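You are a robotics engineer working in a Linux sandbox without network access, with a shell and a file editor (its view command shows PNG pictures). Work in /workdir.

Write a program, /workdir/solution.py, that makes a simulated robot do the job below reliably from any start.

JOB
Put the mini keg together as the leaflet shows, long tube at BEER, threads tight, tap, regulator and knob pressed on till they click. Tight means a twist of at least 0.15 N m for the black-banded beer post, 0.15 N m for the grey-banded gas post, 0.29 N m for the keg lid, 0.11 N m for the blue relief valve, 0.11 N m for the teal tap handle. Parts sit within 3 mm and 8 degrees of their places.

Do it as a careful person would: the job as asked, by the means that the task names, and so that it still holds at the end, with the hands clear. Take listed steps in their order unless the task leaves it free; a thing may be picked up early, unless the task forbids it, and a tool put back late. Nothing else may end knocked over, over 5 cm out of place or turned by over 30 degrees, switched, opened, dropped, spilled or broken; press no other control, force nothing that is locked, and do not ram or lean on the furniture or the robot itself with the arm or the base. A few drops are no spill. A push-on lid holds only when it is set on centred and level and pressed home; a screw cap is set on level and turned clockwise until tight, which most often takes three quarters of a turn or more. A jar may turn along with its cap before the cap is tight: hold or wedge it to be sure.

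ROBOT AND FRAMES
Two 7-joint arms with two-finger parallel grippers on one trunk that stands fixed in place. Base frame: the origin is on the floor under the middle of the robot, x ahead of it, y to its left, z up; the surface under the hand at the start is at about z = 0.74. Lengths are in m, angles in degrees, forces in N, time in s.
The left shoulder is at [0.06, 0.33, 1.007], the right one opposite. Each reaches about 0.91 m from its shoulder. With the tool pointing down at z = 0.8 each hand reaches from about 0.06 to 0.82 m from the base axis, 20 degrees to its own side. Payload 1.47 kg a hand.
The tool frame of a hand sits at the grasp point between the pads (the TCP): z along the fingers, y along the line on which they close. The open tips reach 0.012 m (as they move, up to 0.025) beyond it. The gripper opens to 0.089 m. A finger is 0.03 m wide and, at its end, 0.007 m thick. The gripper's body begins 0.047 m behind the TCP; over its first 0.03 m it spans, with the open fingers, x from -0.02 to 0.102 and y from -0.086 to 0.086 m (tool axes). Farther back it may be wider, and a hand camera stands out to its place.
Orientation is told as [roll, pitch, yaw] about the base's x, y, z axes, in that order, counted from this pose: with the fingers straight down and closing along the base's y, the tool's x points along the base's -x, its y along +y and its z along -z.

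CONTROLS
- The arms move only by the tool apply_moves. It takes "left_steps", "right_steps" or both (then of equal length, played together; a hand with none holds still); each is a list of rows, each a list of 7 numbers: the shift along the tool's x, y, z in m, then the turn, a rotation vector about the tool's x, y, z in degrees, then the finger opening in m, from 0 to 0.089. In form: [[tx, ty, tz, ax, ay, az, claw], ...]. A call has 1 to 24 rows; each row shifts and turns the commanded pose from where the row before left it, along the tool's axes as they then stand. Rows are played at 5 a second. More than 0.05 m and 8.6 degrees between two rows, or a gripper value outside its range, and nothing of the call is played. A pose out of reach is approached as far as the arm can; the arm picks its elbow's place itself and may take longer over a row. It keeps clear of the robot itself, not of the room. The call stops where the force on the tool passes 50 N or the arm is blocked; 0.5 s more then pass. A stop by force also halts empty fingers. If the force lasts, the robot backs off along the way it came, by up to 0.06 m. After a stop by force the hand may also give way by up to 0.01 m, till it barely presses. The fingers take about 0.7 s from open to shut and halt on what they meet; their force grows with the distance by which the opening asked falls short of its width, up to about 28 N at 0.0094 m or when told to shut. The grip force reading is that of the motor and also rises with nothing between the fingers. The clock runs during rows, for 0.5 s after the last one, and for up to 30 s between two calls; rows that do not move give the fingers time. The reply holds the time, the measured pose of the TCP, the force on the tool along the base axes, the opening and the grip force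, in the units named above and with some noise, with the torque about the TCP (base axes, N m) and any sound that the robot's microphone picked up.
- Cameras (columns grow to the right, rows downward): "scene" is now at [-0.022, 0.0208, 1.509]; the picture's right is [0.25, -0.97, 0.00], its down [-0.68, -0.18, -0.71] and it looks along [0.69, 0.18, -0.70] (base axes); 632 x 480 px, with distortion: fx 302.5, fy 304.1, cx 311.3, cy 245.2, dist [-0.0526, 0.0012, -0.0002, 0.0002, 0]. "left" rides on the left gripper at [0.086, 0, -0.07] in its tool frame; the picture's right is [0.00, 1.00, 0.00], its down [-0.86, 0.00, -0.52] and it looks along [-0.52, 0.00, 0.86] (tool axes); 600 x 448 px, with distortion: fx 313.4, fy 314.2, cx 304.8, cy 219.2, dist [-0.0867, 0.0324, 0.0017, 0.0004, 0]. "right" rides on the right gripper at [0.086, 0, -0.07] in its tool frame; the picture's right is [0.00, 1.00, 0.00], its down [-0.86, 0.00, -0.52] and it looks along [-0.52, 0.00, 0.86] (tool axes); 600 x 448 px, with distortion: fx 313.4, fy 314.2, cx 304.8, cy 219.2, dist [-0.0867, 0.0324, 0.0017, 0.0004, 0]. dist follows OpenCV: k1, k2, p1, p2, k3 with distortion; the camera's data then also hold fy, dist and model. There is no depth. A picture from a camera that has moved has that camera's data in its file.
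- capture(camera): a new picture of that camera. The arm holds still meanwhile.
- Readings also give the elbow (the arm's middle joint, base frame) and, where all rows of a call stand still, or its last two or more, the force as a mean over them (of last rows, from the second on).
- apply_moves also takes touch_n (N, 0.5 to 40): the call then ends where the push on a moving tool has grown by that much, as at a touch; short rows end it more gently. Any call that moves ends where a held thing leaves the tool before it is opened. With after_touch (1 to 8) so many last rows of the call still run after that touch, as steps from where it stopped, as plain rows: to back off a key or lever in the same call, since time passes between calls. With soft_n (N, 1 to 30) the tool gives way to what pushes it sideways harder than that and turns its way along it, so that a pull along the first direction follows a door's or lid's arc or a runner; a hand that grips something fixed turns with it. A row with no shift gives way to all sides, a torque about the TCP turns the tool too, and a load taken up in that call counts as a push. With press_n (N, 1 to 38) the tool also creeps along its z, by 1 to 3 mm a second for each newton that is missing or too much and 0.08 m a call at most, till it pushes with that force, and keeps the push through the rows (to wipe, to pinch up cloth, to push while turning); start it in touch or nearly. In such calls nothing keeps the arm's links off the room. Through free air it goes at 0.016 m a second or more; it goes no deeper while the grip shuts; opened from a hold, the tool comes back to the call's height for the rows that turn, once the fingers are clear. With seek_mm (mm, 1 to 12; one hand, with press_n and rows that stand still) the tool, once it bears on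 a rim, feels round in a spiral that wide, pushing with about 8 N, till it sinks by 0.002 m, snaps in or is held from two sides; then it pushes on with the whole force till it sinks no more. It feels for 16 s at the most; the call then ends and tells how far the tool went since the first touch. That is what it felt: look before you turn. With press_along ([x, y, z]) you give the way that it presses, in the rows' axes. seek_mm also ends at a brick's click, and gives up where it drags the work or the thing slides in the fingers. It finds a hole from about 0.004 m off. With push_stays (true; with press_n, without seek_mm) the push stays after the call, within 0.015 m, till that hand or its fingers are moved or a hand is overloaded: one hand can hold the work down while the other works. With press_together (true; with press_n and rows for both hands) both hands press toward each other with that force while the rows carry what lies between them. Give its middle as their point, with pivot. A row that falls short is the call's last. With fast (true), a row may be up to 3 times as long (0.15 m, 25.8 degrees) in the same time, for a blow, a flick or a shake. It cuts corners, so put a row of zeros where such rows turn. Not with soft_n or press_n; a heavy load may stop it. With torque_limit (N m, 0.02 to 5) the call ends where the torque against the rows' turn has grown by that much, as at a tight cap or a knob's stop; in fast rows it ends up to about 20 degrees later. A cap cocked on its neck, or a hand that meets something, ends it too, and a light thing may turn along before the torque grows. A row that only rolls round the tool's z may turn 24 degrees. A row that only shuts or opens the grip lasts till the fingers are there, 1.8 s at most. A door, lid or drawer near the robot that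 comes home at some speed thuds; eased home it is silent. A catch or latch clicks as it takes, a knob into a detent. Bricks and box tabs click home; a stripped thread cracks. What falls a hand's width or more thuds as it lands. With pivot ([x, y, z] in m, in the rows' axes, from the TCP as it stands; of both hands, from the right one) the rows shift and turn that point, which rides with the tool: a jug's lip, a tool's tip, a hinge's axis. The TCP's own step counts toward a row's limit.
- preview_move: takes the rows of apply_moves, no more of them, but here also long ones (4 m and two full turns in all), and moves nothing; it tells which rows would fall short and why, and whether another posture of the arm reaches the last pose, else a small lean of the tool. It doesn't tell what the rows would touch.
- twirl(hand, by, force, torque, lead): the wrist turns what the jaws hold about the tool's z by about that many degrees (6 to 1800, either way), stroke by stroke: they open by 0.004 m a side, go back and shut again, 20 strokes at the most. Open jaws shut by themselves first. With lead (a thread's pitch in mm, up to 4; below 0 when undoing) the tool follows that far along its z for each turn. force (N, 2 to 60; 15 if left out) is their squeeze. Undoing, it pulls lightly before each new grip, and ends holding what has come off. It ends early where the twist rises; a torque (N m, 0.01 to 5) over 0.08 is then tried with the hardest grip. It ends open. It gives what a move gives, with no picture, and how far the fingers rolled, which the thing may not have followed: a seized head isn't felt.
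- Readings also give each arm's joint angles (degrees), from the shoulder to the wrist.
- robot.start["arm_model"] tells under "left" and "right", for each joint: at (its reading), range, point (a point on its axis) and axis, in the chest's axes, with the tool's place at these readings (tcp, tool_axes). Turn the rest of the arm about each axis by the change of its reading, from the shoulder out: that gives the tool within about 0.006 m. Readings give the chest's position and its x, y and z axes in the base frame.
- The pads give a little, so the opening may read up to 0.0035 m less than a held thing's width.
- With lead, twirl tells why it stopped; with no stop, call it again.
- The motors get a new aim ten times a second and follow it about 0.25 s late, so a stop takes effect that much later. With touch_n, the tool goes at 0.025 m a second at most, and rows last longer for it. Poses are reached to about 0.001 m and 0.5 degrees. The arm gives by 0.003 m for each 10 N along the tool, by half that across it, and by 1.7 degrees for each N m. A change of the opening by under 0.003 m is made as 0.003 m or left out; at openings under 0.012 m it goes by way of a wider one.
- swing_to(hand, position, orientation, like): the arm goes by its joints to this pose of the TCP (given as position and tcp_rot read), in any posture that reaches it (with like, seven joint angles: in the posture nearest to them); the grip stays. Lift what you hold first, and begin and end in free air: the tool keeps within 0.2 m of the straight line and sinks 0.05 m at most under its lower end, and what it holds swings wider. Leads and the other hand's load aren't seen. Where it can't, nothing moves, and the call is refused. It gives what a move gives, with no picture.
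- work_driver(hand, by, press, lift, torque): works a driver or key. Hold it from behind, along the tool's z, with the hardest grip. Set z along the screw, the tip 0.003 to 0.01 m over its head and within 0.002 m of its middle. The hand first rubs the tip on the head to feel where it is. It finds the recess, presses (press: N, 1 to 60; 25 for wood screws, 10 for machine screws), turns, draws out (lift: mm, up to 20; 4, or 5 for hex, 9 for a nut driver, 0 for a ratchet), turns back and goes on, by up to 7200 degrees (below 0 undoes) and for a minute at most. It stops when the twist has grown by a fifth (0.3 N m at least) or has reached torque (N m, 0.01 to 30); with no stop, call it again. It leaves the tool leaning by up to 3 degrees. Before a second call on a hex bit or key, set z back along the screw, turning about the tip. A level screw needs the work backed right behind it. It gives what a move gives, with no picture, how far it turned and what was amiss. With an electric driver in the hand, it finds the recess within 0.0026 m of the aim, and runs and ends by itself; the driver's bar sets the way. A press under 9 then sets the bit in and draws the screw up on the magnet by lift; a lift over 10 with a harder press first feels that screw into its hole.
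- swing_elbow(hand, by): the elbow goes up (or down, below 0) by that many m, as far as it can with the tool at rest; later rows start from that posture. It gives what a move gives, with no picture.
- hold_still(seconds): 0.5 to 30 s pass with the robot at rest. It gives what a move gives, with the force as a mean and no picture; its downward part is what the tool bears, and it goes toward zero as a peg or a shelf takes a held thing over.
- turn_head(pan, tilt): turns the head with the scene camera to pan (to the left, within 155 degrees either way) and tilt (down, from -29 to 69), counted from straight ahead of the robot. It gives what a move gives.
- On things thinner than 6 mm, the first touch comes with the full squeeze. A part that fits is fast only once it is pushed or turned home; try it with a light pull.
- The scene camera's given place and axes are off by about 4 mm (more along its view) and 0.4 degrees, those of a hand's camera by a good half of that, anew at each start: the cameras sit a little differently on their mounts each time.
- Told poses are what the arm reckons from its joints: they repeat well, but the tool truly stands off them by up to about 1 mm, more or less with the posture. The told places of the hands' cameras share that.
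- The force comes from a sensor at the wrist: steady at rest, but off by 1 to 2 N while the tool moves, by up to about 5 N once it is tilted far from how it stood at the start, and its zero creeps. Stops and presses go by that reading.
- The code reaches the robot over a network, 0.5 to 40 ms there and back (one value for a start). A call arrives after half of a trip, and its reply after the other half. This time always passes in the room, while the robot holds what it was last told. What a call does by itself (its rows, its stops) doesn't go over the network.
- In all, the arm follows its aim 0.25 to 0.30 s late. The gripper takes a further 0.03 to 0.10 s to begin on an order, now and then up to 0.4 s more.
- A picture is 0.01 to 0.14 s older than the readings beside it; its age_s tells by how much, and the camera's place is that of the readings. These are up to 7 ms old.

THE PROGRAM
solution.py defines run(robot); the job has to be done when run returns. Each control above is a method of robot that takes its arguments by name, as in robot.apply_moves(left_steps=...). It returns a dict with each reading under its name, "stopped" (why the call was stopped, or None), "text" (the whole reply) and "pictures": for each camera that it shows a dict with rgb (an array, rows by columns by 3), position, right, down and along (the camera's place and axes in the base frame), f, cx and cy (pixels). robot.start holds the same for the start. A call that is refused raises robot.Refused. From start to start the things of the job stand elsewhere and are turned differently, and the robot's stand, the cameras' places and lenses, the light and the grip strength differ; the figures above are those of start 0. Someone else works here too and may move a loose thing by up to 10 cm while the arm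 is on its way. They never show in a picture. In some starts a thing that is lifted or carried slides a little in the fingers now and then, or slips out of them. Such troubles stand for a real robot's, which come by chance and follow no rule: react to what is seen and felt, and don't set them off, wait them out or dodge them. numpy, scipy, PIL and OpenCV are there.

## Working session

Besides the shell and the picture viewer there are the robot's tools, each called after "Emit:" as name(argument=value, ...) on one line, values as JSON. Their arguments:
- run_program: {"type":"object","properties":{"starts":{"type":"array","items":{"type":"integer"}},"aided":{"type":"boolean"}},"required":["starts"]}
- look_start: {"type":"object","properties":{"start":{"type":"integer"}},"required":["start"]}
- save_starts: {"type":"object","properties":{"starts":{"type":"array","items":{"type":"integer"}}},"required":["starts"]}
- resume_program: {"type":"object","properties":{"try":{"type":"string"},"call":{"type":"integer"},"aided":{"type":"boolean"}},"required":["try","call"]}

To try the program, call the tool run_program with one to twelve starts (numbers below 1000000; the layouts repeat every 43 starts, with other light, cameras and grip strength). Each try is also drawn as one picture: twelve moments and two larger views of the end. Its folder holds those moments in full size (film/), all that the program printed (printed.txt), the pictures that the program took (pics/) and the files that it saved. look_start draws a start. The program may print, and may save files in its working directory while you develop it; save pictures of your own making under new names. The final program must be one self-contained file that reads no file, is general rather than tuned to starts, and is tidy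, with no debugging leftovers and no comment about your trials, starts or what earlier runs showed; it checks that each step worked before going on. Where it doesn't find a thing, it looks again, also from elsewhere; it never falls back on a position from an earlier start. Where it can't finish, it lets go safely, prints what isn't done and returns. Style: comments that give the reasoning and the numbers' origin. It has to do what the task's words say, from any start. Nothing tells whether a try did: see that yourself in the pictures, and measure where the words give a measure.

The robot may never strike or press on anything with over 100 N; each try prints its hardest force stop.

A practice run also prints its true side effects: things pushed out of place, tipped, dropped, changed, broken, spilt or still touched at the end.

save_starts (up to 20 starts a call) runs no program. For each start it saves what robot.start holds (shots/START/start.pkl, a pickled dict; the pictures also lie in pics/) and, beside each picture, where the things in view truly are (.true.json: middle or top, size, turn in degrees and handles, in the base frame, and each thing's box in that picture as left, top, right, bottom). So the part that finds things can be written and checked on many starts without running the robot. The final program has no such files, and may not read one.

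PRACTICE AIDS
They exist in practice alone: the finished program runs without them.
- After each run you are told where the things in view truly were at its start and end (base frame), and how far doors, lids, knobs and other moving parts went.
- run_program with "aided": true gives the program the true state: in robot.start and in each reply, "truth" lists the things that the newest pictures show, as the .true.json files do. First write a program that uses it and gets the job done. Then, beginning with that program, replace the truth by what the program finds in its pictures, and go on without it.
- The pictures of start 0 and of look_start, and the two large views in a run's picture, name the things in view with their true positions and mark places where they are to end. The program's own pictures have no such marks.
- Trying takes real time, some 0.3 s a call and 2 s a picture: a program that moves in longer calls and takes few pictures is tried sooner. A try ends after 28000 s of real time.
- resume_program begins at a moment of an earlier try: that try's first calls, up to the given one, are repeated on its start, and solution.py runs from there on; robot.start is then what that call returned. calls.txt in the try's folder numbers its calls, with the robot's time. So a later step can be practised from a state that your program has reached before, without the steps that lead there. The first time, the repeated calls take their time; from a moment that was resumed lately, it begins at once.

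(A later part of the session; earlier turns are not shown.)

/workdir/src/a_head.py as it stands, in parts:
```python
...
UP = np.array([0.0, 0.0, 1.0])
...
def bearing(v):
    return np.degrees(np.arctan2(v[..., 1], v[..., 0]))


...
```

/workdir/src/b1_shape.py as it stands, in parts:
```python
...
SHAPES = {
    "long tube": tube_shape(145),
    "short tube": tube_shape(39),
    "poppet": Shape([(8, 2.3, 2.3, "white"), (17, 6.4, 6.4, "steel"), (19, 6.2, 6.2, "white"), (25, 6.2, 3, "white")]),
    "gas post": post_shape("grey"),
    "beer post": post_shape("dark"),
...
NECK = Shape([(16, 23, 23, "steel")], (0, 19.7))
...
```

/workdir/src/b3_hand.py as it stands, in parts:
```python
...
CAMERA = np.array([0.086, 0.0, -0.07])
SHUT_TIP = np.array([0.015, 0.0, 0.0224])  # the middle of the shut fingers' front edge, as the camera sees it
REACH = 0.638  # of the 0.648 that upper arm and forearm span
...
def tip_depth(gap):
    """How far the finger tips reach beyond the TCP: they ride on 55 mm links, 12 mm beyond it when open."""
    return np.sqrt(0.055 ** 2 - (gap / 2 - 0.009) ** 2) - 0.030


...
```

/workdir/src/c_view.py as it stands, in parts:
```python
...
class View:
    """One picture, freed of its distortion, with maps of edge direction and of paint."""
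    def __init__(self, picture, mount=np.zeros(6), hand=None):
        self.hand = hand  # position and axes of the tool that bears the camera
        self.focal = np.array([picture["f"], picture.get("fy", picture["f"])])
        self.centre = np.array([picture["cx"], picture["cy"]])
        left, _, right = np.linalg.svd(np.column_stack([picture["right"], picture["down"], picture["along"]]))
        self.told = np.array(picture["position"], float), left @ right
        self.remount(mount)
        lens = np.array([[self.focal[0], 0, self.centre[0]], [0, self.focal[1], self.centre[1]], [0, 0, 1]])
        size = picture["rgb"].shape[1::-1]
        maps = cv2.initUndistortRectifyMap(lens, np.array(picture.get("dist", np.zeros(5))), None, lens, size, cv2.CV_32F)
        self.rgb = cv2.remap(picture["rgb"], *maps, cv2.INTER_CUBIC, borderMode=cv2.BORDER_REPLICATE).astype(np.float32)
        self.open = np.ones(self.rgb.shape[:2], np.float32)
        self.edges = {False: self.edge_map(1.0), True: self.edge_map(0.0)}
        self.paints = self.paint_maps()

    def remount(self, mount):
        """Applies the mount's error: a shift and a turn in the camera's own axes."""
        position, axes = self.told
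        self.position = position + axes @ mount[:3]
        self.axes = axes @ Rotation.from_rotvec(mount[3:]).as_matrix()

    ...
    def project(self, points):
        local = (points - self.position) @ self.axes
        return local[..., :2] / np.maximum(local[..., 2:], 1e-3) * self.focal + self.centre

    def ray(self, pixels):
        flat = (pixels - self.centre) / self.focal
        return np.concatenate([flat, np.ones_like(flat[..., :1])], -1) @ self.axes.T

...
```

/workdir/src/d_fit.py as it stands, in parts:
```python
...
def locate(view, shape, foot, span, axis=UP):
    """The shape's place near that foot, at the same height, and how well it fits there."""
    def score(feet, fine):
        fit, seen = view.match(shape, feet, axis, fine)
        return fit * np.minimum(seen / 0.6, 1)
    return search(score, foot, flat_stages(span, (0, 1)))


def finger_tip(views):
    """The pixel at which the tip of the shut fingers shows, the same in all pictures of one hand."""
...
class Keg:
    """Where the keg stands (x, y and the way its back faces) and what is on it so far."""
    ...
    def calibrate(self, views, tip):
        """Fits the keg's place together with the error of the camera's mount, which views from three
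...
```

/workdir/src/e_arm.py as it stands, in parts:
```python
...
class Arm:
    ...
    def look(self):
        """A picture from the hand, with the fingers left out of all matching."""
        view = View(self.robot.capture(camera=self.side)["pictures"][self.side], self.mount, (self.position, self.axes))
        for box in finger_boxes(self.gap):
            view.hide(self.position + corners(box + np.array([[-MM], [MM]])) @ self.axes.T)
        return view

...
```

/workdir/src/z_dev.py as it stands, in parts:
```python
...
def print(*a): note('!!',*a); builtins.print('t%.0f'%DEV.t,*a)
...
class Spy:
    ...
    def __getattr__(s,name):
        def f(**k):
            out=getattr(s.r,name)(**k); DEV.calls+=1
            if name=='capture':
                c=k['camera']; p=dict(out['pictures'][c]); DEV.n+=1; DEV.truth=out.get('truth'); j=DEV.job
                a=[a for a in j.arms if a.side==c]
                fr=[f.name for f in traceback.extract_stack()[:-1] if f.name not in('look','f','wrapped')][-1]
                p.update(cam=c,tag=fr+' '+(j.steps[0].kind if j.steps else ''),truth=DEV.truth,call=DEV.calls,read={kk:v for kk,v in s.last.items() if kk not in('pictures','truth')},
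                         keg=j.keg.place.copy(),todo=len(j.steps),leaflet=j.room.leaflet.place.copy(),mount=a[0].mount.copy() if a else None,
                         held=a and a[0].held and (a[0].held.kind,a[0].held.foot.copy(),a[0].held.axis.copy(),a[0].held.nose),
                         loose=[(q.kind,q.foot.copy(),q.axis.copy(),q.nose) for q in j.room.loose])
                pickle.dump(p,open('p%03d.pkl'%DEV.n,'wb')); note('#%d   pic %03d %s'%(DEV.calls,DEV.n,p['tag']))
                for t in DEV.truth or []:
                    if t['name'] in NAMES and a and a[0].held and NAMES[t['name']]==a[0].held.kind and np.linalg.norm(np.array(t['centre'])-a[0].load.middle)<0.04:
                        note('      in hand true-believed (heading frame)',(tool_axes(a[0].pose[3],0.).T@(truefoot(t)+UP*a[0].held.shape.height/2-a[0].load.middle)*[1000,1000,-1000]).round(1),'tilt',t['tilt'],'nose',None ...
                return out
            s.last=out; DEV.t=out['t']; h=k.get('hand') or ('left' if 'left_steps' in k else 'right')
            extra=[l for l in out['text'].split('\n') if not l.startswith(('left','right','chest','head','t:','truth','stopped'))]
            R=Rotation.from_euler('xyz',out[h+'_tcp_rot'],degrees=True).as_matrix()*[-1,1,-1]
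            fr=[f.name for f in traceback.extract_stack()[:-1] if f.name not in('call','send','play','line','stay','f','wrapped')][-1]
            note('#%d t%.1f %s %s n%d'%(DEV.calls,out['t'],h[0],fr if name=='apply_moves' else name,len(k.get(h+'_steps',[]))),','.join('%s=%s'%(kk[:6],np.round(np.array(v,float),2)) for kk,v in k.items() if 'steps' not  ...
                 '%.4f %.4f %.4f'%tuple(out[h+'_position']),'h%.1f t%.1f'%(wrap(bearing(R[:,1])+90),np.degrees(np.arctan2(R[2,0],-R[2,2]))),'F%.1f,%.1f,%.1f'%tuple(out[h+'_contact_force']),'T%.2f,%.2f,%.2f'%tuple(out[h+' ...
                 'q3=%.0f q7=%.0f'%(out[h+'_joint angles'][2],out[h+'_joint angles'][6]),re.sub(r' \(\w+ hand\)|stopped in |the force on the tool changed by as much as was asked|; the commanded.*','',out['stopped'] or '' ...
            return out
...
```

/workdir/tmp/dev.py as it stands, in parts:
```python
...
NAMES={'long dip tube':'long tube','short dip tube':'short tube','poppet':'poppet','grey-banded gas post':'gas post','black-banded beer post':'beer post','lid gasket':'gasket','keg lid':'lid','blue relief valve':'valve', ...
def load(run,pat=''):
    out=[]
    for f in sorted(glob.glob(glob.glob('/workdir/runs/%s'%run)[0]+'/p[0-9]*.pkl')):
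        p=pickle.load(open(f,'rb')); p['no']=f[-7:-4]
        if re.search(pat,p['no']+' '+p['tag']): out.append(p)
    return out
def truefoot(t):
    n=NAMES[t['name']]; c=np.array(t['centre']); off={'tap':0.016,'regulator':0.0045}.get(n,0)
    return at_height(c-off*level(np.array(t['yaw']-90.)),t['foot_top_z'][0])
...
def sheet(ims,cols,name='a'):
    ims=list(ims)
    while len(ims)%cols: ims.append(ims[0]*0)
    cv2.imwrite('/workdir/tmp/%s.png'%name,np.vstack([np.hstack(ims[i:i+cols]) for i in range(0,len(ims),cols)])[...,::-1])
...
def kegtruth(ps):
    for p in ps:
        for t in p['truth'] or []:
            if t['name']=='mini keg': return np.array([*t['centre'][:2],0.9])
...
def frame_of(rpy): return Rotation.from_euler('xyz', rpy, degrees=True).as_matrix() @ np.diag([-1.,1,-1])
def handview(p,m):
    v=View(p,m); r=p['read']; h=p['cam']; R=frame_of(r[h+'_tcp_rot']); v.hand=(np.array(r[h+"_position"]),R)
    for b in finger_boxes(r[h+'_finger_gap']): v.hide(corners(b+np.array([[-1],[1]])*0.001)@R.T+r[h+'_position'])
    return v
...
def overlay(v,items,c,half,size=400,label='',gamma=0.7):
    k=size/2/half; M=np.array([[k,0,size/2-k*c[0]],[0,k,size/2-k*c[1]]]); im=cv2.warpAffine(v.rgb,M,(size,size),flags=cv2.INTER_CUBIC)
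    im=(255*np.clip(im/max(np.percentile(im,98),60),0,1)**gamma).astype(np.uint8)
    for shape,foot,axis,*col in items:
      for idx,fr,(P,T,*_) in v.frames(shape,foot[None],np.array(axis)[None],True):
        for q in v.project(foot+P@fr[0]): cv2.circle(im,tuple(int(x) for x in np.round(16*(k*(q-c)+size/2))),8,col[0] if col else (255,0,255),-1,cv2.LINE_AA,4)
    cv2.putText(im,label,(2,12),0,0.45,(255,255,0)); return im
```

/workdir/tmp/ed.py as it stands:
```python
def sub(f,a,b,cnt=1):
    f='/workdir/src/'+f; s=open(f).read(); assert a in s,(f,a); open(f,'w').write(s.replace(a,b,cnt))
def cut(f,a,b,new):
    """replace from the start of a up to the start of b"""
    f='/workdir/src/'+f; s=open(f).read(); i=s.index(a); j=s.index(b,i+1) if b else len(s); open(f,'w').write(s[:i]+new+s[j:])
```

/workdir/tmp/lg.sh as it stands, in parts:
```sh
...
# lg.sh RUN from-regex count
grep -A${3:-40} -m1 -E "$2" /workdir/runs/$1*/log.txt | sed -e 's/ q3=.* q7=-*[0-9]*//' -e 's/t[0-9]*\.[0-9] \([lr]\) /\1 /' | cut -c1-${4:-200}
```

```bash
cd /workdir; awk '/== plan valve/,/== plan tap/' runs/024_start26/log.txt | sed -e 's/ q3=.* q7=-*[0-9]*//' -e 's/ t[0-9]*\.[0-9] \([lr]\) / \1 /' -e 's/: the torque.*//' -e 's/torque=/tq/' -e 's/,*fast=1.0//'| cut -c1-120 | awk '/tighten n1/{c++; if(c%4) next} {print}' | sed -n '10,70p'
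```

```text
      in hand true-believed (heading frame) [-1.6  0.  -0.6] tilt 1 nose None
      sight: in hand moved [0.1 0.  0. ] lean 0.0 -0.1 keg moved [0. 0. 0.] site [0. 0. 0.]
#411 r set_on n6  0.6479 0.0022 0.9604 h52.8 t0.1 F0.0,0.1,0.0  g20.7/24 
#412 r lower n6 touch_=7.0 0.6499 0.0011 0.9550 h52.7 t0.2 F3.2,0.1,-0.1  g20.7/23 row 5: 
      SET True aim err [-1.3  0.7] heading frame [-0.2 -1.5] foot z 0.9219
#413 r catch_thread n1  0.6499 0.0011 0.9550 h52.6 t0.3 F2.4,-1.4,0.3  g20.7/14 
#414 r stroke n8 tq0.07 0.6495 0.0008 0.9544 h-130.7 t0.9 F-2.4,-6.0,0.8 T-0.04,0.08,0.01 g20.7/14 
#415 r catch_thread n3 touch_=4.0 0.6496 0.0008 0.9544 h-130.8 t1.1 F0.4,-0.5,0.5  g20.7/14 row 3: 
#416 r catch_thread n1  0.6496 0.0008 0.9544 h-130.9 t1.1 F0.3,-0.6,0.2  g20.7/14 
      CAUGHT True
#417 r screw n1  0.6496 0.0008 0.9544 h-130.9 t1.1 F0.1,-0.1,-0.1  g30.8/0 
#418 r screw n19  0.6499 -0.0001 0.9549 h-171.0 t0.2 F0.1,-0.1,0.0  g30.8/0 
#419 r screw n1  0.6499 0.0007 0.9550 h-170.9 t0.2 F1.4,2.7,-0.1  g20.7/10 
#420 r stroke n14 tq0.07 0.6496 0.0008 0.9539 h-131.0 t0.1 F1.5,2.4,0.9 T0.06,-0.07,0.01 g20.7/11 
#421 r screw n1  0.6492 -0.0003 0.9529 h-130.7 t0.2 F0.3,-0.1,0.1  g30.8/0 
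#422 r screw n19  0.6494 -0.0007 0.9523 h-170.5 t0.2 F0.2,-0.4,0.6  g30.8/0 
#423 r screw n1  0.6494 0.0005 0.9533 h-170.5 t0.1 F1.2,2.4,0.0  g20.7/11 
#424 r stroke n14 tq0.07 0.6495 0.0006 0.9522 h-130.8 t-0.1 F1.5,2.7,0.0 T0.09,0.01,0.00 g20.4/11 
#425 r screw n1  0.6495 -0.0004 0.9516 h-130.9 t0.2 F0.2,-0.2,0.0  g30.8/0 
#426 r screw n19  0.6498 -0.0003 0.9519 h-170.8 t0.6 F0.2,-0.2,-0.1  g30.8/0 
#427 r screw n1  0.6493 0.0005 0.9519 h-170.7 t0.5 F1.3,2.4,0.1  g20.7/11 
#428 r stroke n14 tq0.07 0.6497 -0.0001 0.9510 h-59.6 t0.2 F2.7,1.0,-0.4 T0.07,0.01,-0.15 g20.7/12 row 13
#431 r stroke n24 tq0.15 0.6489 0.0015 0.9510 h-62.5 t0.2 F2.0,0.8,0.0 T0.05,0.07,-0.12 g20.4/23 row 3
#433 r tighten n1  0.6488 0.0015 0.9511 h-63.7 t0.2 F8.7,4.7,-2.9 T0.09,-0.05,0.18 g20.4/23 
#437 r tighten n1  0.6493 -0.0003 0.9513 h-67.8 t0.2 F9.5,4.1,-2.5 T0.04,-0.05,0.08 g20.7/23 
#441 r tighten n1  0.6467 -0.0012 0.9523 h-72.7 t0.4 F2.1,-12.1,-0.3 T-0.33,0.01,0.00 g20.7/23 
      TIGHT False valve -0.052
#444 r screw n1  0.6442 -0.0017 0.9509 h-74.6 t0.7 F-7.2,-8.1,0.3  g20.7/10 
#445 r stroke n3 tq0.07 0.6440 0.0202 0.9507 h-129.9 t-1.7 F-6.9,6.1,-3.1 T0.10,0.14,0.03 g20.7/10 
#446 r screw n1  0.6438 0.0204 0.9507 h-129.8 t-1.7 F0.3,-0.2,-0.2  g31.3/0 
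#447 r screw n18  0.6612 -0.0073 0.9600 h-171.8 t-1.5 F12.2,4.5,2.9  g31.6/2 
#448 r screw n1  0.6602 -0.0048 0.9614 h-171.5 t-1.6 F11.9,6.2,4.3  g17.7/2 
#449 r stroke n14 tq0.07 0.6446 -0.0072 0.9497 h88.7 t-0.8 F-0.9,-1.3,1.0 T0.03,0.04,0.02 g16.8/0 row 6
#451 r tighten n1  0.6455 -0.0096 0.9497 h88.6 t-1.0 F-0.8,-3.6,0.6 T-0.04,0.03,0.01 g0.0/17 
#452 r stroke n24 tq0.15 0.6479 -0.0099 0.9494 h86.6 t-0.7 F-0.9,-2.1,0.4 T-0.04,0.07,0.02 g0.0/19 row 3
#456 r tighten n1  0.6494 -0.0025 0.9531 h82.0 t0.3 F-1.0,-15.5,5.0 T-0.28,0.04,0.08 g0.0/19 
#460 r tighten n1  0.6471 -0.0024 0.9527 h78.3 t0.2 F-7.1,-18.5,12.6 T-0.32,0.22,0.19 g0.0/18 
#464 r tighten n1  0.6475 -0.0013 0.9528 h74.2 t0.1 F-9.6,-19.5,15.9 T-0.38,0.31,0.24 g0.0/19 
      TIGHT False valve -0.252
#465 r screw n1  0.6514 -0.0070 0.9513 h73.7 t-0.5 F2.7,-2.8,0.1  g16.8/0 
#466 r stroke n9 tq0.07 0.6495 -0.0046 0.9492 h64.1 t0.7 F0.1,-1.5,-0.9 T0.02,-0.04,-0.02 g17.7/0 row 2
#469 r stroke n24 tq0.15 0.6477 -0.0023 0.9515 h15.8 t0.4 F0.0,-1.7,-0.1 T0.01,0.05,0.01 g0.0/19 
      TIGHT False valve -0.011
#470 r screw n1  0.6482 -0.0033 0.9518 h15.5 t0.4 F0.0,-3.5,0.8  g17.2/0 
#471 r stroke n7 tq0.07 0.6487 -0.0034 0.9510 h-50.9 t0.4 F1.0,-3.3,2.2 T0.00,0.02,0.00 g18.0/0 row 5
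#473 r tighten n1  0.6488 -0.0035 0.9511 h-50.9 t0.4 F3.1,-2.9,1.1 T0.00,-0.03,-0.03 g0.0/19 
#474 r stroke n24 tq0.15 0.6470 -0.0049 0.9490 h-84.7 t0.8 F0.6,-2.0,0.0 T-0.02,0.03,0.01 g0.0/19 row 18
#478 r tighten n1  0.6494 0.0004 0.9518 h-89.2 t0.2 F2.0,-12.2,-1.4 T-0.13,0.02,0.04 g0.0/19 
#482 r tighten n1  0.6486 0.0005 0.9517 h-93.3 t0.1 F3.4,-11.9,0.3 T-0.22,0.02,0.01 g0.0/19 
#486 r tighten n1  0.6487 0.0004 0.9516 h-97.1 t0.3 F3.1,-12.3,0.4 T-0.18,0.01,0.01 g0.0/18 
      TIGHT False valve -0.004
#487 r screw n1  0.6513 -0.0062 0.9490 h-97.4 t1.1 F2.2,-4.1,0.0  g30.8/0 
#488 r screw n17  0.6437 0.0160 0.9543 h-170.2 t0.3 F0.0,-0.1,0.1  g30.8/0 
#489 r screw n1  0.6428 0.0199 0.9551 h-170.3 t-0.0 F3.9,6.2,0.0  g21.3/10 
#490 r stroke n14 tq0.07 0.6439 0.0190 0.9561 h176.1 t0.3 F8.1,8.0,0.0 T0.09,-0.10,-0.05 g20.7/10 row 3
#493 r stroke n24 tq0.15 0.6410 0.0247 0.9532 h176.2 t0.3 F2.7,5.3,-0.3 T0.07,-0.05,-0.05 g20.7/22 row 2
      TIGHT True valve 0.158
#494 r release n1  0.6411 0.0248 0.9532 h176.2 t0.4 F0.1,-0.2,0.1  g30.8/0 
#495 r rise n2  0.6406 0.0231 0.9747 h176.1 t0.8 F0.4,-0.4,0.1  g30.8/0 
#496   pic 053 check valve
      CHECK valve [-7.3 22.1  0. ] tilt 0 yaw 73.0
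```

```bash
cd /workdir; awk '/== plan gas post/,/!! /' runs/024_start11/log.txt | sed -e 's/ q3=.* q7=-*[0-9]*//' -e 's/ t[0-9]*\.[0-9] \([lr]\) / \1 /' -e 's/torque=/tq/' -e 's/,*fast=1.0//'| cut -c1-190 | sed -n '1,18p'; awk '/== plan beer post/,/!! /' runs/024_start2/log.txt | sed -e 's/ q3=.* q7=-*[0-9]*//' -e 's/ t[0-9]*\.[0-9] \([lr]\) / \1 /' -e 's/torque=/tq/' -e 's/,*fast=1.0//'| cut -c1-190 | sed -n '12,28p'
```

```text
== plan gas post left cost 0.9 tilt 0 width 25 pick [ 0.548   0.254   0.7754 82.5     0.    ] place [ 0.6498  0.1671  0.9399 90.      0.    ]
#93 l fly n14  0.5476 0.2537 0.8193 h82.3 t-0.2 F0.2,0.1,0.5  g38.6/0 
#94   pic 029 approach gas post
      confirm err [-0.7 -2.1  0. ] nose None moved 0.0
#95 l approach n11 touch_=5.0 0.5479 0.2522 0.7747 h82.3 t-0.2 F0.3,0.0,0.7  g38.6/0 
#96 l take n1  0.5479 0.2522 0.7749 h82.3 t-0.2 F0.3,0.1,0.9  g24.2/27 
#97 l rise n2  0.5471 0.2522 0.8101 h82.3 t-0.2 F0.5,0.2,-0.4  g24.2/27 
#98 l fly n14  0.6496 0.1518 0.9902 h89.8 t-0.0 F0.4,0.2,-0.2  g24.2/27 
#99   pic 030 sight gas post
      in hand true-believed (heading frame) [ 1.5  0.4 -0.3] tilt 0 nose None
      sight: in hand moved [-1.  0.  0.] lean -0.1 -0.1 keg moved [ 0.7 -1.5  0. ] site [0. 0. 0.]
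#100 l set_on n4  0.6504 0.1664 0.9731 h90.2 t0.0 F0.5,0.0,-0.1  g24.2/26 
#101 l lower n19 touch_=7.0 0.6504 0.1665 0.9395 h90.2 t0.0 F-2.5,0.6,6.1  g24.2/27 
      SET True aim err [0.1 0.4] heading frame [0.4 0.1] foot z 0.9046
#102 l catch_thread n1  0.6504 0.1665 0.9395 h90.1 t0.1 F0.4,-0.1,0.3  g24.2/17 
#103 l stroke n12 tq0.07 0.6504 0.1667 0.9377 h-175.5 t-0.3 F0.2,2.8,5.3 T0.05,0.12,0.00 g24.2/17 
#104 l catch_thread n3 touch_=4.0 0.6504 0.1667 0.9377 h-175.5 t-0.3 F3.0,2.0,-1.4  g24.2/16 
#105 l catch_thread n1  0.6504 0.1667 0.9377 h-175.5 t-0.3 F3.0,1.9,-1.4  g24.2/16 
#134 l set_on n4  0.6515 -0.1157 0.9778 h-52.6 t25.0 F-0.8,0.5,-1.1  g23.9/28 
#135 l lower n19 touch_=7.0 0.6511 -0.1163 0.9438 h-52.6 t24.9 F-4.6,2.7,2.8  g23.9/28 
      SET True aim err [1.  0.4] heading frame [ 0.3 -1. ] foot z 0.9044
#136 l catch_thread n1  0.6510 -0.1163 0.9438 h-52.6 t24.9 F-0.7,0.5,-0.4  g23.9/18 
#137 l stroke n3 tq0.07 0.6510 -0.1162 0.9436 h-86.9 t25.3 F-3.3,1.4,3.6 T-0.02,0.03,0.06 g23.9/17 
#138 l catch_thread n3 touch_=4.0 0.6511 -0.1162 0.9436 h-86.8 t25.3 F-3.0,1.2,-0.9  g23.9/17 
#139 l catch_thread n1  0.6510 -0.1164 0.9437 h-87.4 t24.7 F-3.5,1.2,-3.6  g23.9/17 
      CAUGHT False
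#140 l seat n1  0.6509 -0.1164 0.9437 h-87.5 t24.7 F-3.2,1.2,-3.5  g23.9/28 
#141 l rise n2  0.6518 -0.1164 0.9831 h-87.1 t25.1 F-0.9,0.8,-0.4  g0.0/23 row 2: the held thing left the tool
!! beer post: the beer post slipped out
```

```bash
cd /workdir; cat > tmp/t32.py <<'E'
exec(open('/workdir/tmp/dev.py').read())
ims=[]
for run in sys.argv[1:]:
  ps=load(run)
  for side in ('right','left'):
    mine=[p for p in ps if p['cam']==side]; m=mine[-1]['mount']; obs=[]
    wide=[handview(p,np.zeros(6)) for p in mine if 'sweep' in p['tag']][:4]; tip=finger_tip(wide)
    for p in mine:
        if p['held']: continue
        v=handview(p,m)
        for t in p['truth']:
            k=NAMES.get(t['name'])
            if k in('lid','valve','knob','gasket','handle') and t['tilt']<1 and t['foot_top_z'][0]<0.745:
                f=truefoot(t); px=v.project(f)
                if 20<px[0]<580 and 20<px[1]<430:
                    g,s=locate(v,SHAPES[k],f,0.008)
                    if s>0.4: obs.append((v,f+UP*SHAPES[k].height*.7,v.project(g+UP*SHAPES[k].height*.7)))
            if t['name']=='mini keg' and p['todo']>9:
                f=np.array([*t['centre'][:2],0.9]); px=v.project(f)
                if 20<px[0]<580 and 20<px[1]<430:
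                    g,s=locate(v,NECK,f,0.008)
                    if s>0.3: obs.append((v,f+UP*.016,v.project(g+UP*.016)))
    def res(x):
        r=[]
        for v,f,px in obs:
            v.remount(x[:6]); r+=list((v.project(f+x[6:9])-px)*np.linalg.norm(f-v.position)/313/0.0007)
        return np.r_[r,x[:3]/0.004,x[3:6]/0.007,x[6:9]/0.001]
    o=least_squares(res,np.r_[m,0,0,0],x_scale=[.001]*9,loss='soft_l1'); x=o.x; r=res(x)[:-9]
    v=wide[0]; P=v.hand[0]+v.hand[1]@np.array([0,0,0.08]); v.remount(x[:6]); px=v.project(P); tp=v.project(v.hand[0]+v.hand[1]@SHUT_TIP)
    v.remount(m); d=v.ray(px); Q=v.position+d*((P-v.position)@v.hand[1][:,2])/(d@v.hand[1][:,2]); tq=v.project(v.hand[0]+v.hand[1]@SHUT_TIP)
    print(run,side[0],'used',(m*1000).round(1),'best',(x*1000).round(1),'n%d rms %.1f'%(len(obs),r.std()*.7),'err at 80mm',(v.hand[1].T@(Q-P)*1000).round(1)[:2],'tip-best',(tip-tp).round(1),'tip-used',(tip-tq).round(1))
    im=overlay(v,[],tip,25,size=200,label=run[4:]+side[0],gamma=0.5); cv2.circle(im,(100,100),2,(255,0,255),-1); cv2.circle(im,tuple(np.round(100+4*(tp-tip)).astype(int).tolist()),2,(0,255,0),-1); ims.append(im)
sheet(ims,8,'cal'+sys.argv[1])
E
python3 tmp/t32.py 024_start2 024_start5 024_start6 024_start9 > tmp/o1 & python3 tmp/t32.py 024_start11 024_start21 024_start26 024_start27 > tmp/o2; wait; cat tmp/o1 tmp/o2 | tr -s ' '; python3 -c "
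import cv2,numpy as np
cv2.imwrite('tmp/a.png',np.vstack([cv2.imread('tmp/cal024_start%d.png'%s) for s in (2,11)]))"
```

```text
024_start2 r used [ 2. 0. -2.2 0.7 -4.3 -4.1] best [ 0.5 0.7 -1.8 2.8 2. 1. 2. 0.1 1. ] n49 rms 0.5 err at 80mm [0.4 0.4] tip-best [ 0.4 -2.7] tip-used [ 2.5 -3.7]
024_start2 l used [ 0.6 -2.7 -1.5 -8.7 -5.4 -2.7] best [ 0.9 -1.4 -0.7 -1.2 -4.5 -0.1 0.9 -0.2 0.2] n49 rms 0.7 err at 80mm [-0. -0.4] tip-best [ 3. -1.5] tip-used [ 2. -2.3]
024_start5 r used [ 2.1 1.5 -4.8 -1.8 -0.8 -0.7] best [ 1.7 1.2 -3.8 -1.9 0.3 0.1 0.3 -2.3 1.1] n43 rms 0.6 err at 80mm [-0.3 0.2] tip-best [ 3.7 -1.7] tip-used [ 4.5 -0.7]
024_start5 l used [ 2.3 0.8 -3. 1.5 -0.7 -2.7] best [ 0.7 1.6 -1. 7.7 6.8 2.6 0.2 -0.9 -0.6] n35 rms 0.7 err at 80mm [-0.3 0.2] tip-best [ 3.3 -0.1] tip-used [5.2 0.4]
024_start6 r used [ 0.3 -1.1 -5.4 -1. 7.8 5.2] best [ 1.4 -1.9 -4.1 -2.1 5.8 -2. -0.6 -0.7 0.2] n33 rms 0.6 err at 80mm [-0.6 -0.7] tip-best [2.2 0.3] tip-used [-0.3 2.2]
024_start6 l used [-1.4 -1.7 2.3 -5.5 -2.3 -2.1] best [-1.2 -0.7 4. 0.5 -5.6 5.5 -0.7 1.4 -0.8] n36 rms 2.4 err at 80mm [0. 0.4] tip-best [0.3 3.4] tip-used [1.2 3.1]
024_start9 r used [ 2.4 -0.2 0.6 7.2 -4.9 -3.8] best [ 2.7 -1.1 0.1 0.7 -5.2 -4.7 0.9 -1.9 2.8] n70 rms 0.6 err at 80mm [ 0.3 -0.2] tip-best [5.2 0.7] tip-used [4.6 0.7]
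024_start9 l used [ 3.7 -0.2 -4.5 0. -7.3 4.3] best [ 3.2 0.2 -4.7 -0.7 -4.2 1.8 0.8 -0. 0.6] n53 rms 0.5 err at 80mm [ 0.5 -0.1] tip-best [5.3 1. ] tip-used [ 5.5 -0.1]
024_start11 r used [-3.3 -2.3 1.8 -3.5 14.4 -1.5] best [ 0.7 -0.9 1.3 0.2 -0.7 5.2 -0.9 0.6 1.5] n65 rms 0.5 err at 80mm [ 0.9 -1.4] tip-best [2.4 4.2] tip-used [-3.5 1.3]
024_start11 l used [-1.4 0.8 -2. -0.3 1.4 0.1] best [-0.8 0.2 -0.6 -3.6 0.2 -7.1 -0.5 -1.3 0. ] n55 rms 0.8 err at 80mm [-0. -0.4] tip-best [0.5 2.2] tip-used [-1.1 3.2]
024_start21 r used [ 3.4 -1.4 -1.6 -6.8 -9. -7.8] best [ 2.2 1.9 -1.8 4.3 -1.7 -5.1 0.4 0.7 0.3] n102 rms 0.7 err at 80mm [ 1.5 -0.1] tip-best [-0.9 0.5] tip-used [ 0.1 -4.7]
024_start21 l used [-2.2 0. 0.3 -4.8 0.2 -0.2] best [-1.3 1. 0.6 0.7 -1.8 -2.3 0.7 0.1 -0.2] n72 rms 0.6 err at 80mm [ 0. -0.5] tip-best [ 0.6 -1.8] tip-used [-1.2 -2.6]
024_start26 r used [ -0.1 -2.7 0.2 -13.5 -2.4 -0.8] best [ 0.8 0.7 1.4 1.9 -6.2 -2.2 -1.1 2.1 0.1] n61 rms 0.6 err at 80mm [ 0.8 -0.2] tip-best [-3.8 1.1] tip-used [-4.9 -2.6]
024_start26 l used [-1.1 -0.7 -1.6 -6.4 4.9 2.7] best [ 0.1 0.1 0.1 0.4 0.2 1.3 -1.3 1.4 -0.9] n32 rms 0.6 err at 80mm [-0.3 -0.4] tip-best [-2.5 -0.8] tip-used [-4.3 -0.4]
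024_start27 r used [-3.6 -2.1 -0.9 -9.4 6.8 6.1] best [-1. 0.3 -1.7 -1.8 -3.5 3.3 -0.9 0.9 1.4] n38 rms 0.7 err at 80mm [ 1.2 -0.7] tip-best [-0.3 4.7] tip-used [-3.9 0.7]
024_start27 l used [-1.6 -1.4 -2.4 0.3 6.1 6.3] best [ 0.3 -1.7 -2. 0.2 -0.5 -0.2 0.1 1.1 -0.2] n31 rms 0.6 err at 80mm [-0.3 -0.8] tip-best [-0.3 1.2] tip-used [-3.6 2. ]
```

View /workdir/tmp/a.png

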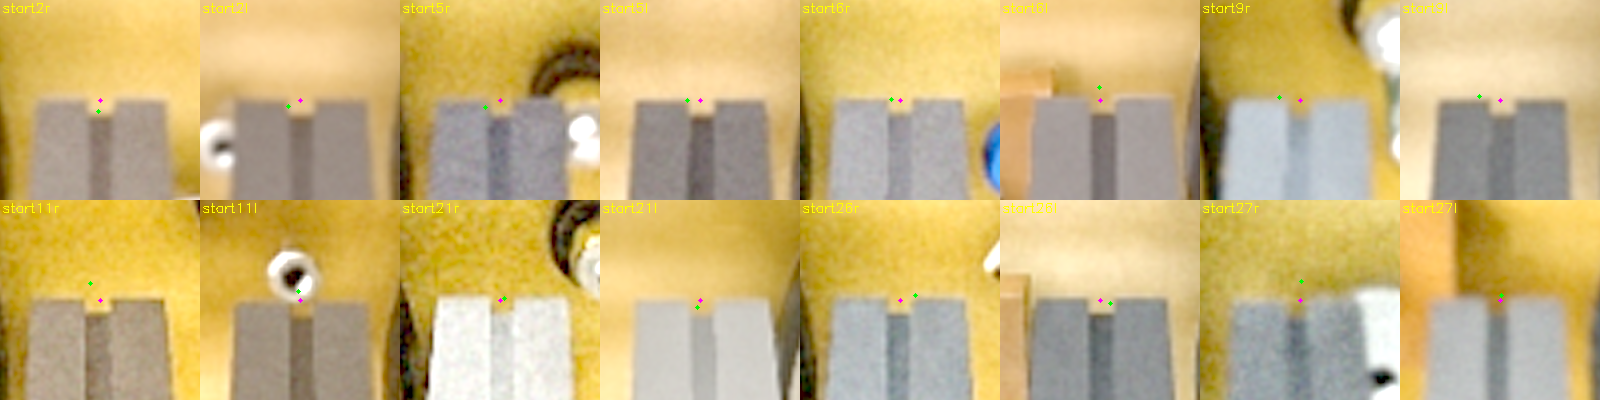

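```bash
cd /workdir; cat > tmp/t33.py <<'E'
exec(open('/workdir/tmp/dev.py').read())
ims=[]
for run in ['024_start9','024_start26','024_start5']:
  ps=load(run); print(run,[ (p['cam'],p['f'],p['fy'],p['cx'],p['cy'],p['dist']) for p in ps if p['no'] in('002','009')])
  for side in ('right','left'):
    mine=[p for p in ps if p['cam']==side]; m=mine[-1]['mount']
    p=mine[3]; r=p['read']; R=frame_of(r[side+'_tcp_rot']); print('  told cam in tool',(R.T@(np.array(p['position'])-r[side+'_position'])*1000).round(1),(R.T@np.array(p['right'])).round(4),(R.T@np.array(p['along'])).round(4))
    for p in [mine[3]]+[q for q in mine if 'approach' in q['tag']][:1]+[q for q in mine if 'sight' in q['tag'] and 'tube' not in q['tag']][:1]:
        v=handview(p,m); g=p['read'][side+'_finger_gap']; c=v.project(v.hand[0]+v.hand[1]@SHUT_TIP); im=overlay(v,[],c,75,size=300,label=run[4:]+side[0],gamma=0.5)
        for s in(-1,0,1):
            q=v.project(v.hand[0]+v.hand[1]@np.array([0.015,s*g/2,tip_depth(g)])); cv2.circle(im,tuple(np.round(150+2*(q-c)).astype(int).tolist()),2,(255,0,255),-1)
        ims.append(im)
sheet(ims,6)
E
python3 tmp/t33.py
```

```text
024_start9 [('right', 313.4, 314.2, 304.8, 219.2, array([-0.0867,  0.0324,  0.0017,  0.0004,  0.    ])), ('left', 313.4, 314.2, 304.8, 219.2, array([-0.0867,  0.0324,  0.0017,  0.0004,  0.    ]))]
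  told cam in tool [ 86.7   1.5 -71.2] [-0.0003  1.     -0.0016] [-0.5174  0.0012  0.8557]
  told cam in tool [ 86.    1.2 -70.2] [-0.0005  1.     -0.0009] [-0.5169  0.0005  0.856 ]
024_start26 [('right', 313.4, 314.2, 304.8, 219.2, array([-0.0867,  0.0324,  0.0017,  0.0004,  0.    ])), ('left', 313.4, 314.2, 304.8, 219.2, array([-0.0867,  0.0324,  0.0017,  0.0004,  0.    ]))]
  told cam in tool [ 85.8  -1.4 -71.7] [ 0.0007  1.     -0.0001] [-0.5183  0.0005  0.8551]
  told cam in tool [ 85.7  -0.6 -70. ] [0.0008 1.     0.0007] [-0.5184 -0.0002  0.855 ]
024_start5 [('right', 313.4, 314.2, 304.8, 219.2, array([-0.0867,  0.0324,  0.0017,  0.0004,  0.    ])), ('left', 313.4, 314.2, 304.8, 219.2, array([-0.0867,  0.0324,  0.0017,  0.0004,  0.    ]))]
  told cam in tool [ 87.    1.5 -71.6] [ 0.0012  1.     -0.0006] [-0.5164  0.001   0.8563]
  told cam in tool [ 85.9   1.2 -70.2] [0.0007 1.     0.0004] [-0.5167 -0.0001  0.8561]
```

View /workdir/tmp/a.png

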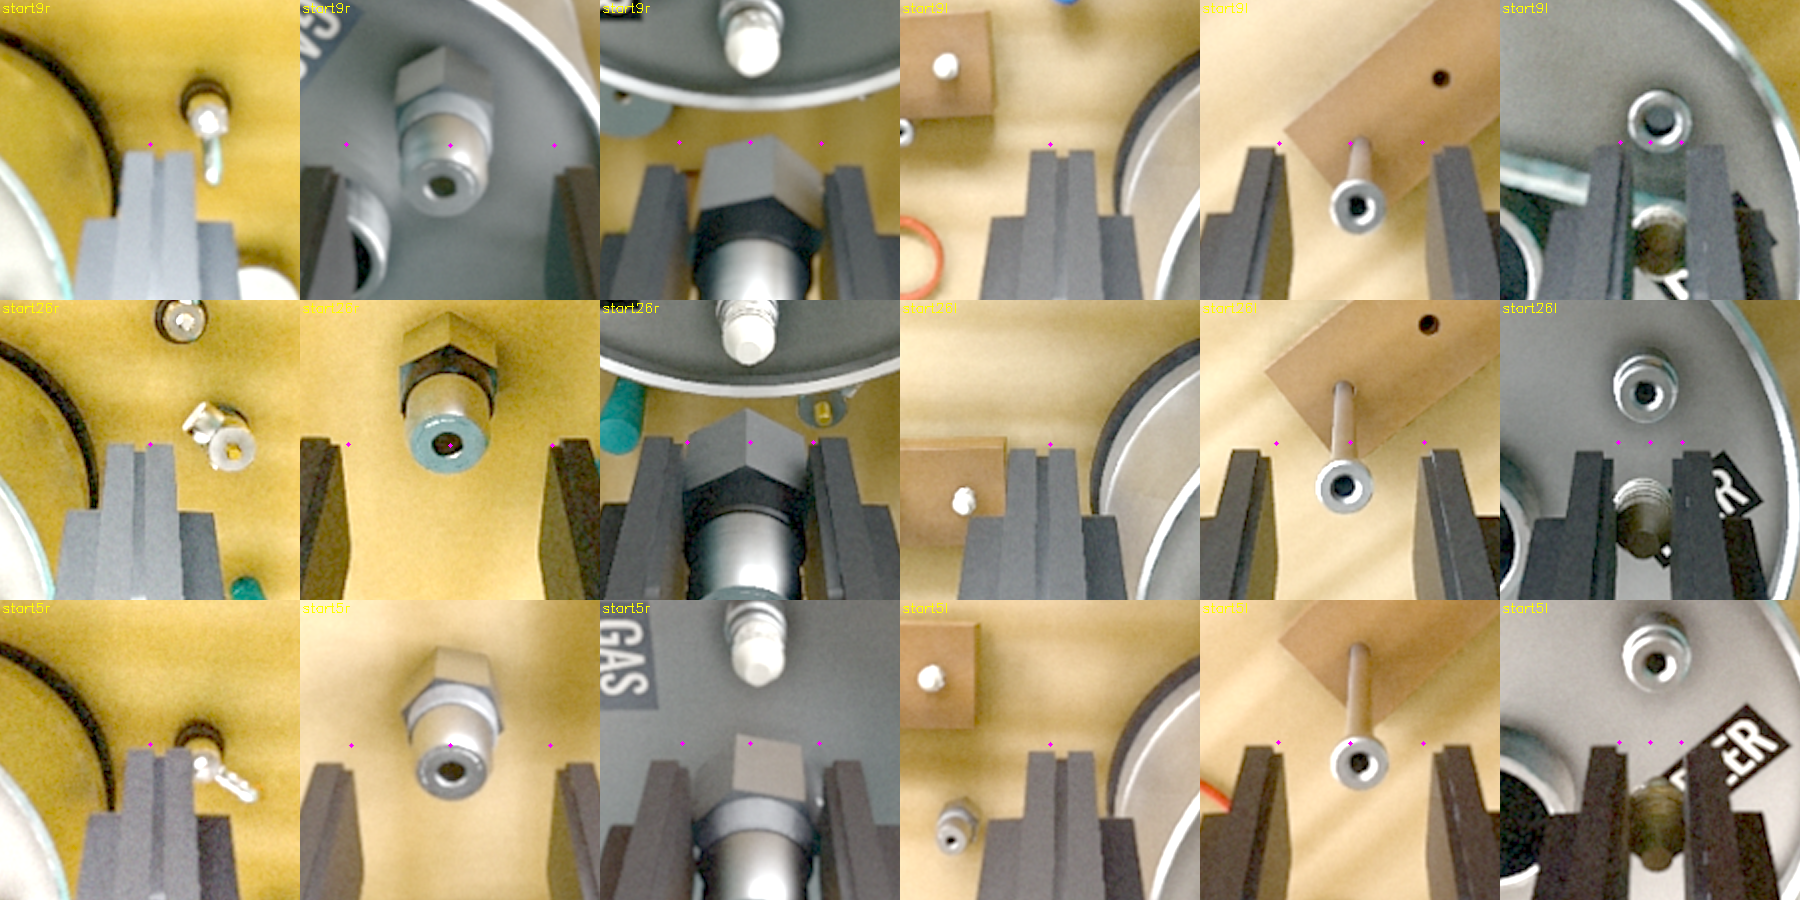

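```bash
cd /workdir; cat > tmp/t34.py <<'E'
exec(open('/workdir/tmp/dev.py').read())
for run in ['024_start9','024_start26','024_start5','023_start0','024_start2']:
  ps=load(run)
  for side in ('right','left'):
    D=[];A=[];Z=[]
    for p in ps:
        if p['cam']!=side: continue
        r=p['read']; R=frame_of(r[side+'_tcp_rot']); d=np.array(p['position'])-r[side+'_position']-R@CAMERA
        C=np.column_stack([p['right'],p['down'],p['along']]); N=R@np.array([[0,1,0],[-0.856,0,-0.517],[-0.517,0,0.856]]).T
        D.append(d*1000); A.append(Rotation.from_matrix(C@N.T).as_rotvec()*1000); Z.append([*r[side+'_position'],bearing(R[:,1])+90])
    D=np.array(D);A=np.array(A); print(run,side,'d',D.mean(0).round(1),D.std(0).round(1),'rot',A.mean(0).round(1),A.std(0).round(1),'chest',r['chest position'])
    if run=='024_start9' and side=='right':
        for d,z in list(zip(D,Z))[::3]: print('    ',d.round(1),np.round(z,2))
E
python3 tmp/t34.py
```

```text
024_start9 right d [ 0.3 -1.7  1.7] [0.2 0.2 0.2] rot [-1.  -0.2 -0.7] [0.5 0.6 0.5] chest [0.0, 0.0001, 1.0069]
     [ 0.5 -1.2  1.6] [  0.64  -0.08   1.04 -78.3 ]
     [ 0.2 -1.5  1.4] [ 0.72 -0.23  1.02 -0.  ]
     [ 0.1 -1.9  1.5] [ 0.54 -0.2   1.02  0.  ]
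     [ 0.1 -1.6  1.9] [ 0.57 -0.44  1.02 -0.  ]
     [ 0.9 -1.8  2. ] [  0.65  -0.03   0.98 106.2 ]
     [ 0.5 -2.   2. ] [  0.65  -0.16   0.98 113.7 ]
     [ 0.1 -1.8  1.9] [ 0.64 -0.08  0.98 22.5 ]
     [ 0.2 -1.8  1.7] [ 0.71 -0.45  1.02  0.1 ]
     [ 0.6 -1.7  2.1] [ 0.57 -0.28  0.8  22.5 ]
     [ 0.1 -1.7  1.8] [ 0.63 -0.13  0.98 45.3 ]
     [ 0.3 -2.   2. ] [ 0.63 -0.13  0.98 44.8 ]
     [-0.  -1.6  1.4] [ 0.57 -0.44  1.02  0.04]
     [ 0.4 -1.4  2.1] [  0.64  -0.15   1.04 -74.92]
     [ 0.3 -1.7  1.8] [ 0.57 -0.44  1.02 -0.14]
     [ 0.1 -1.7  1.8] [  0.63  -0.02   1.04 -29.8 ]
     [-0.1 -1.6  1.6] [ 0.57 -0.44  1.02 -0.1 ]
024_start9 left d [-0.2 -0.9  0.1] [0.2 0.2 0.2] rot [-0.7 -0.2 -0.6] [0.5 0.5 0.6] chest [0.0, 0.0001, 1.0069]
024_start26 right d [-0.9  1.2  1.5] [0.3 0.3 0.2] rot [0.2 1.2 1.5] [0.6 0.5 0.6] chest [0.0, -0.0002, 1.0071]
024_start26 left d [-0.6  0.8  0.1] [0.3 0.2 0.2] rot [0.2 1.1 1.4] [0.6 0.5 0.5] chest [-0.0001, -0.0002, 1.0071]
024_start5 right d [ 0.5 -1.6  1.8] [0.2 0.2 0.2] rot [-0.4 -0.2  0.8] [0.5 0.5 0.6] chest [0.0, -0.0001, 1.0069]
024_start5 left d [ 0.1 -0.9  0.1] [0.2 0.2 0.2] rot [-0.3 -0.2  0.9] [0.5 0.5 0.4] chest [0.0, -0.0001, 1.0069]
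023_start0 right d [ 1.  -0.8  1.4] [0.3 0.2 0.2] rot [-1.1  2.  -0.2] [0.5 0.5 0.7] chest [0.0001, 0.0001, 1.007]
023_start0 left d [ 0.3 -0.4  0.2] [0.2 0.3 0.2] rot [-0.9  2.  -0.1] [0.5 0.5 0.5] chest [0.0, 0.0, 1.0068]
024_start2 right d [ 1.  -0.1  1.4] [0.3 0.2 0.2] rot [-0.8  0.1  1.5] [0.5 0.5 0.6] chest [0.0001, 0.0001, 1.0072]
024_start2 left d [0.5 0.  0.1] [0.2 0.3 0.2] rot [-0.9  0.2  1.5] [0.5 0.6 0.6] chest [0.0001, 0.0001, 1.0072]
```

```bash
cd /workdir; python3 - <<'E'
exec(open('tmp/ed.py').read())
sub('b3_hand.py','SHUT_TIP =','CAMERA_AXES = np.array([[0, 1, 0], [-0.856, 0, -0.517], [-0.517, 0, 0.856]]).T  # right, down, along\nSHUT_TIP =')
cut('c_view.py','        left, _, right','        self.remount(mount)','''        # A hand camera's told place is up to 3 mm at odds with the told TCP, by which the arm is steered.
        position, axes = (hand[0] + hand[1] @ CAMERA, hand[1] @ CAMERA_AXES) if hand else (
            np.array(picture["position"], float), np.column_stack([picture["right"], picture["down"], picture["along"]]))
        left, _, right = np.linalg.svd(axes)
        self.told = position, left @ right
''')
sub('e_arm.py','''        view = View(self.robot.capture(camera=self.side)["pictures"][self.side], self.mount, (self.position, self.axes))''',
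'''        self.reply = {**self.reply, **self.robot.capture(camera=self.side)}
        view = View(self.reply["pictures"][self.side], self.mount, (self.position, self.axes))''')
sub('z_dev.py',"read={kk:v for kk,v in s.last.items() if","read={kk:v for kk,v in {**s.last,**out}.items() if")
s=open('tmp/dev.py').read()
s=s.replace("""v=View(p,m); r=p['read']; h=p['cam']; R=frame_of(r[h+'_tcp_rot']); v.hand=(np.array(r[h+"_position"]),R)""","""r=p['read']; h=p['cam']; R=frame_of(r[h+'_tcp_rot']); v=View(p,m,(np.array(r[h+"_position"]),R))""")
s+='''
def recal(run,ps=None):
    """mounts as the present code would find them"""
    import os
    f='/workdir/tmp/mount_%s.pkl'%run
    if os.path.exists(f): return pickle.load(open(f,'rb'))
    ps=ps or load(run); out={}
    for side in('right','left'):
        mine=[p for p in ps if p['cam']==side][:7]; vs=[handview(p,np.zeros(6)) for p in mine]; k=Keg(); k.place=mine[3]['keg'].copy()
        out[side]=k.calibrate(vs[:3],finger_tip(vs[3:])); out[side+'keg']=k.place
    pickle.dump(out,open(f,'wb')); return out
'''
open('tmp/dev.py','w').write(s)
s=open('tmp/t32.py').read().replace("m=mine[-1]['mount']","m=recal(run,ps)[side]").replace("'err at","'keg',((recal(run)[side+'keg']-kegtruth(ps))[:2]*1000).round(1),'err at").replace("'used',(m*1000).round(1),'best',(x*1000).round(1)","'used',(m*1000).round(1),'best',(x*1000).round(1)")
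open('tmp/t32.py','w').write(s)
E
python3 tmp/t32.py 024_start2 024_start5 024_start6 024_start9 > tmp/o1 & python3 tmp/t32.py 024_start11 024_start21 024_start26 024_start27 > tmp/o2; wait; cat tmp/o1 tmp/o2 | tr -s ' ' | sed -e 's/024_start//' -e 's/\[ /[/g'
```

```text
2 r used [0.3 0.4 -3.3 -1.4 2.6 1.4] best [0.4 1.2 -2.6 2.2 2.8 -0.4 0.5 0.4 0.6] n49 rms 0.6 keg [0.6 1. ] err at 80mm [0.2 -0.1] tip-best [0.5 0.5] tip-used [0.1 -0.1]
2 l used [-0.5 -1.7 -1.5 -5.6 -1.8 0.3] best [0.7 -0.8 -0.7 -1.1 -3.8 -1.2 0.1 0.2 0.2] n49 rms 0.7 keg [0. 1.] err at 80mm [0.1 -0.9] tip-best [2.6 0.9] tip-used [-0.1 0.3]
5 r used [1.9 0.7 -5.9 -9.7 0.2 -0.1] best [1.6 1.9 -4.1 -1.6 1.3 -0.1 -0.5 -0.7 -0.3] n43 rms 0.7 keg [0.1 -0.2] err at 80mm [-0.3 0.1] tip-best [-0.5 0.2] tip-used [0. 0.2]
5 l used [0.8 0.7 -2.5 0.7 5.1 1.9] best [0.7 2. -1.1 7.4 6.9 2.3 -0.1 0.1 -0.3] n35 rms 0.7 keg [0.1 0.6] err at 80mm [0.1 -0.3] tip-best [0.6 0.7] tip-used [0.1 -0. ]
6 r used [1.8 -0.6 -6.1 -3.3 2.1 1. ] best [1.4 -1. -4.9 -1.7 5.7 -2.2 0.1 0. -0.5] n33 rms 0.6 keg [0.1 0.4] err at 80mm [-0.7 -0.2] tip-best [0.3 -1.7] tip-used [0.1 0. ]
6 l used [-1.6 -2.2 2.5 -8.8 -0.7 -0.6] best [-0.5 -0.6 4.4 -0.7 -6.7 5.5 -0.6 1.3 -1.2] n35 rms 2.4 keg [0.3 1.4] err at 80mm [0.3 -0.1] tip-best [0.9 1.5] tip-used [-0.1 0.4]
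9 r used [2.1 -1.5 -0.2 -2.4 -3.5 -2.5] best [2.8 -1.3 0.4 -0.8 -5.3 -4.2 0.3 0.1 0.8] n75 rms 0.7 keg [0.4 0.9] err at 80mm [-0.1 -0.3] tip-best [1. -0.1] tip-used [-0.2 0.1]
9 l used [1.6 -0. -4.6 -1.6 1.2 1.8] best [3. 0.6 -4.9 -0.3 -3. 2.7 0.6 0.9 1. ] n54 rms 0.5 keg [0.8 1.3] err at 80mm [0.5 -0.6] tip-best [2.2 1.7] tip-used [-0. 0.3]
11 r used [-0.8 -0. 0.6 2. 3.3 0.5] best [0.3 -0.9 1. -1.1 -0.2 6.4 0.2 0.8 0.4] n72 rms 0.6 keg [-0.3 1.2] err at 80mm [-0.3 -0.4] tip-best [1.7 -1.7] tip-used [0.2 -0.2]
11 l used [-0.8 0.2 -1.6 -4.5 -1.6 -1.9] best [-0.7 0.5 -0.4 -3.4 -0.7 -5.6 0.1 -1.1 -0.2] n55 rms 0.8 keg [0.1 -0.8] err at 80mm [0.2 -0.2] tip-best [0.5 0.2] tip-used [-0.2 0. ]
21 r used [1.4 0.8 -3.4 -3.3 -1.6 -1.3] best [1. 1.7 -2.4 2.1 0.7 -3.9 -0. 0.2 -0.4] n96 rms 0.7 keg [-0.2 0.5] err at 80mm [-0. -0.1] tip-best [-0.2 0.6] tip-used [-0.1 0.1]
21 l used [-2.4 1.3 -0.2 -2.5 0.9 0.3] best [-1.9 1.4 0.9 0. -0.5 -1.5 0.3 -0.1 -0.5] n72 rms 0.6 keg [0.2 0.6] err at 80mm [-0.3 -0.3] tip-best [1. -0.9] tip-used [0. -0.1]
26 r used [0.8 1. -1.2 -2.5 -5.5 -2.3] best [0.9 1.2 0.7 1.3 -6.1 -4.3 -0.2 0.6 -0.6] n61 rms 0.6 keg [-0.3 0.8] err at 80mm [-0.5 -0. ] tip-best [0.2 -1.4] tip-used [-0.2 -0.2]
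26 l used [0.2 0.3 -1.9 -3.9 0.8 0.5] best [0.4 0.5 0.5 0.8 0. -0.4 -0.7 0.7 -1.5] n32 rms 0.7 keg [-0.4 0.9] err at 80mm [-0.6 -0.1] tip-best [0.3 -1.4] tip-used [-0. 0.1]
27 r used [-1.8 0.2 -2.4 -4.5 -1. 0.4] best [-1.4 0.7 -2. -2.5 -3.1 3. 0.3 0.5 0.2] n38 rms 0.6 keg [0.5 0.9] err at 80mm [0.2 -0. ] tip-best [0.3 0.7] tip-used [0.1 0.1]
27 l used [0. -1.1 -2.7 -0.7 0.1 0.6] best [0.2 -1.2 -1.9 0.2 -0.2 -0.7 0.7 0.9 -0.2] n31 rms 0.6 keg [0.6 1.4] err at 80mm [-0.2 -0.2] tip-best [0.6 -0.6] tip-used [0. 0.1]
```

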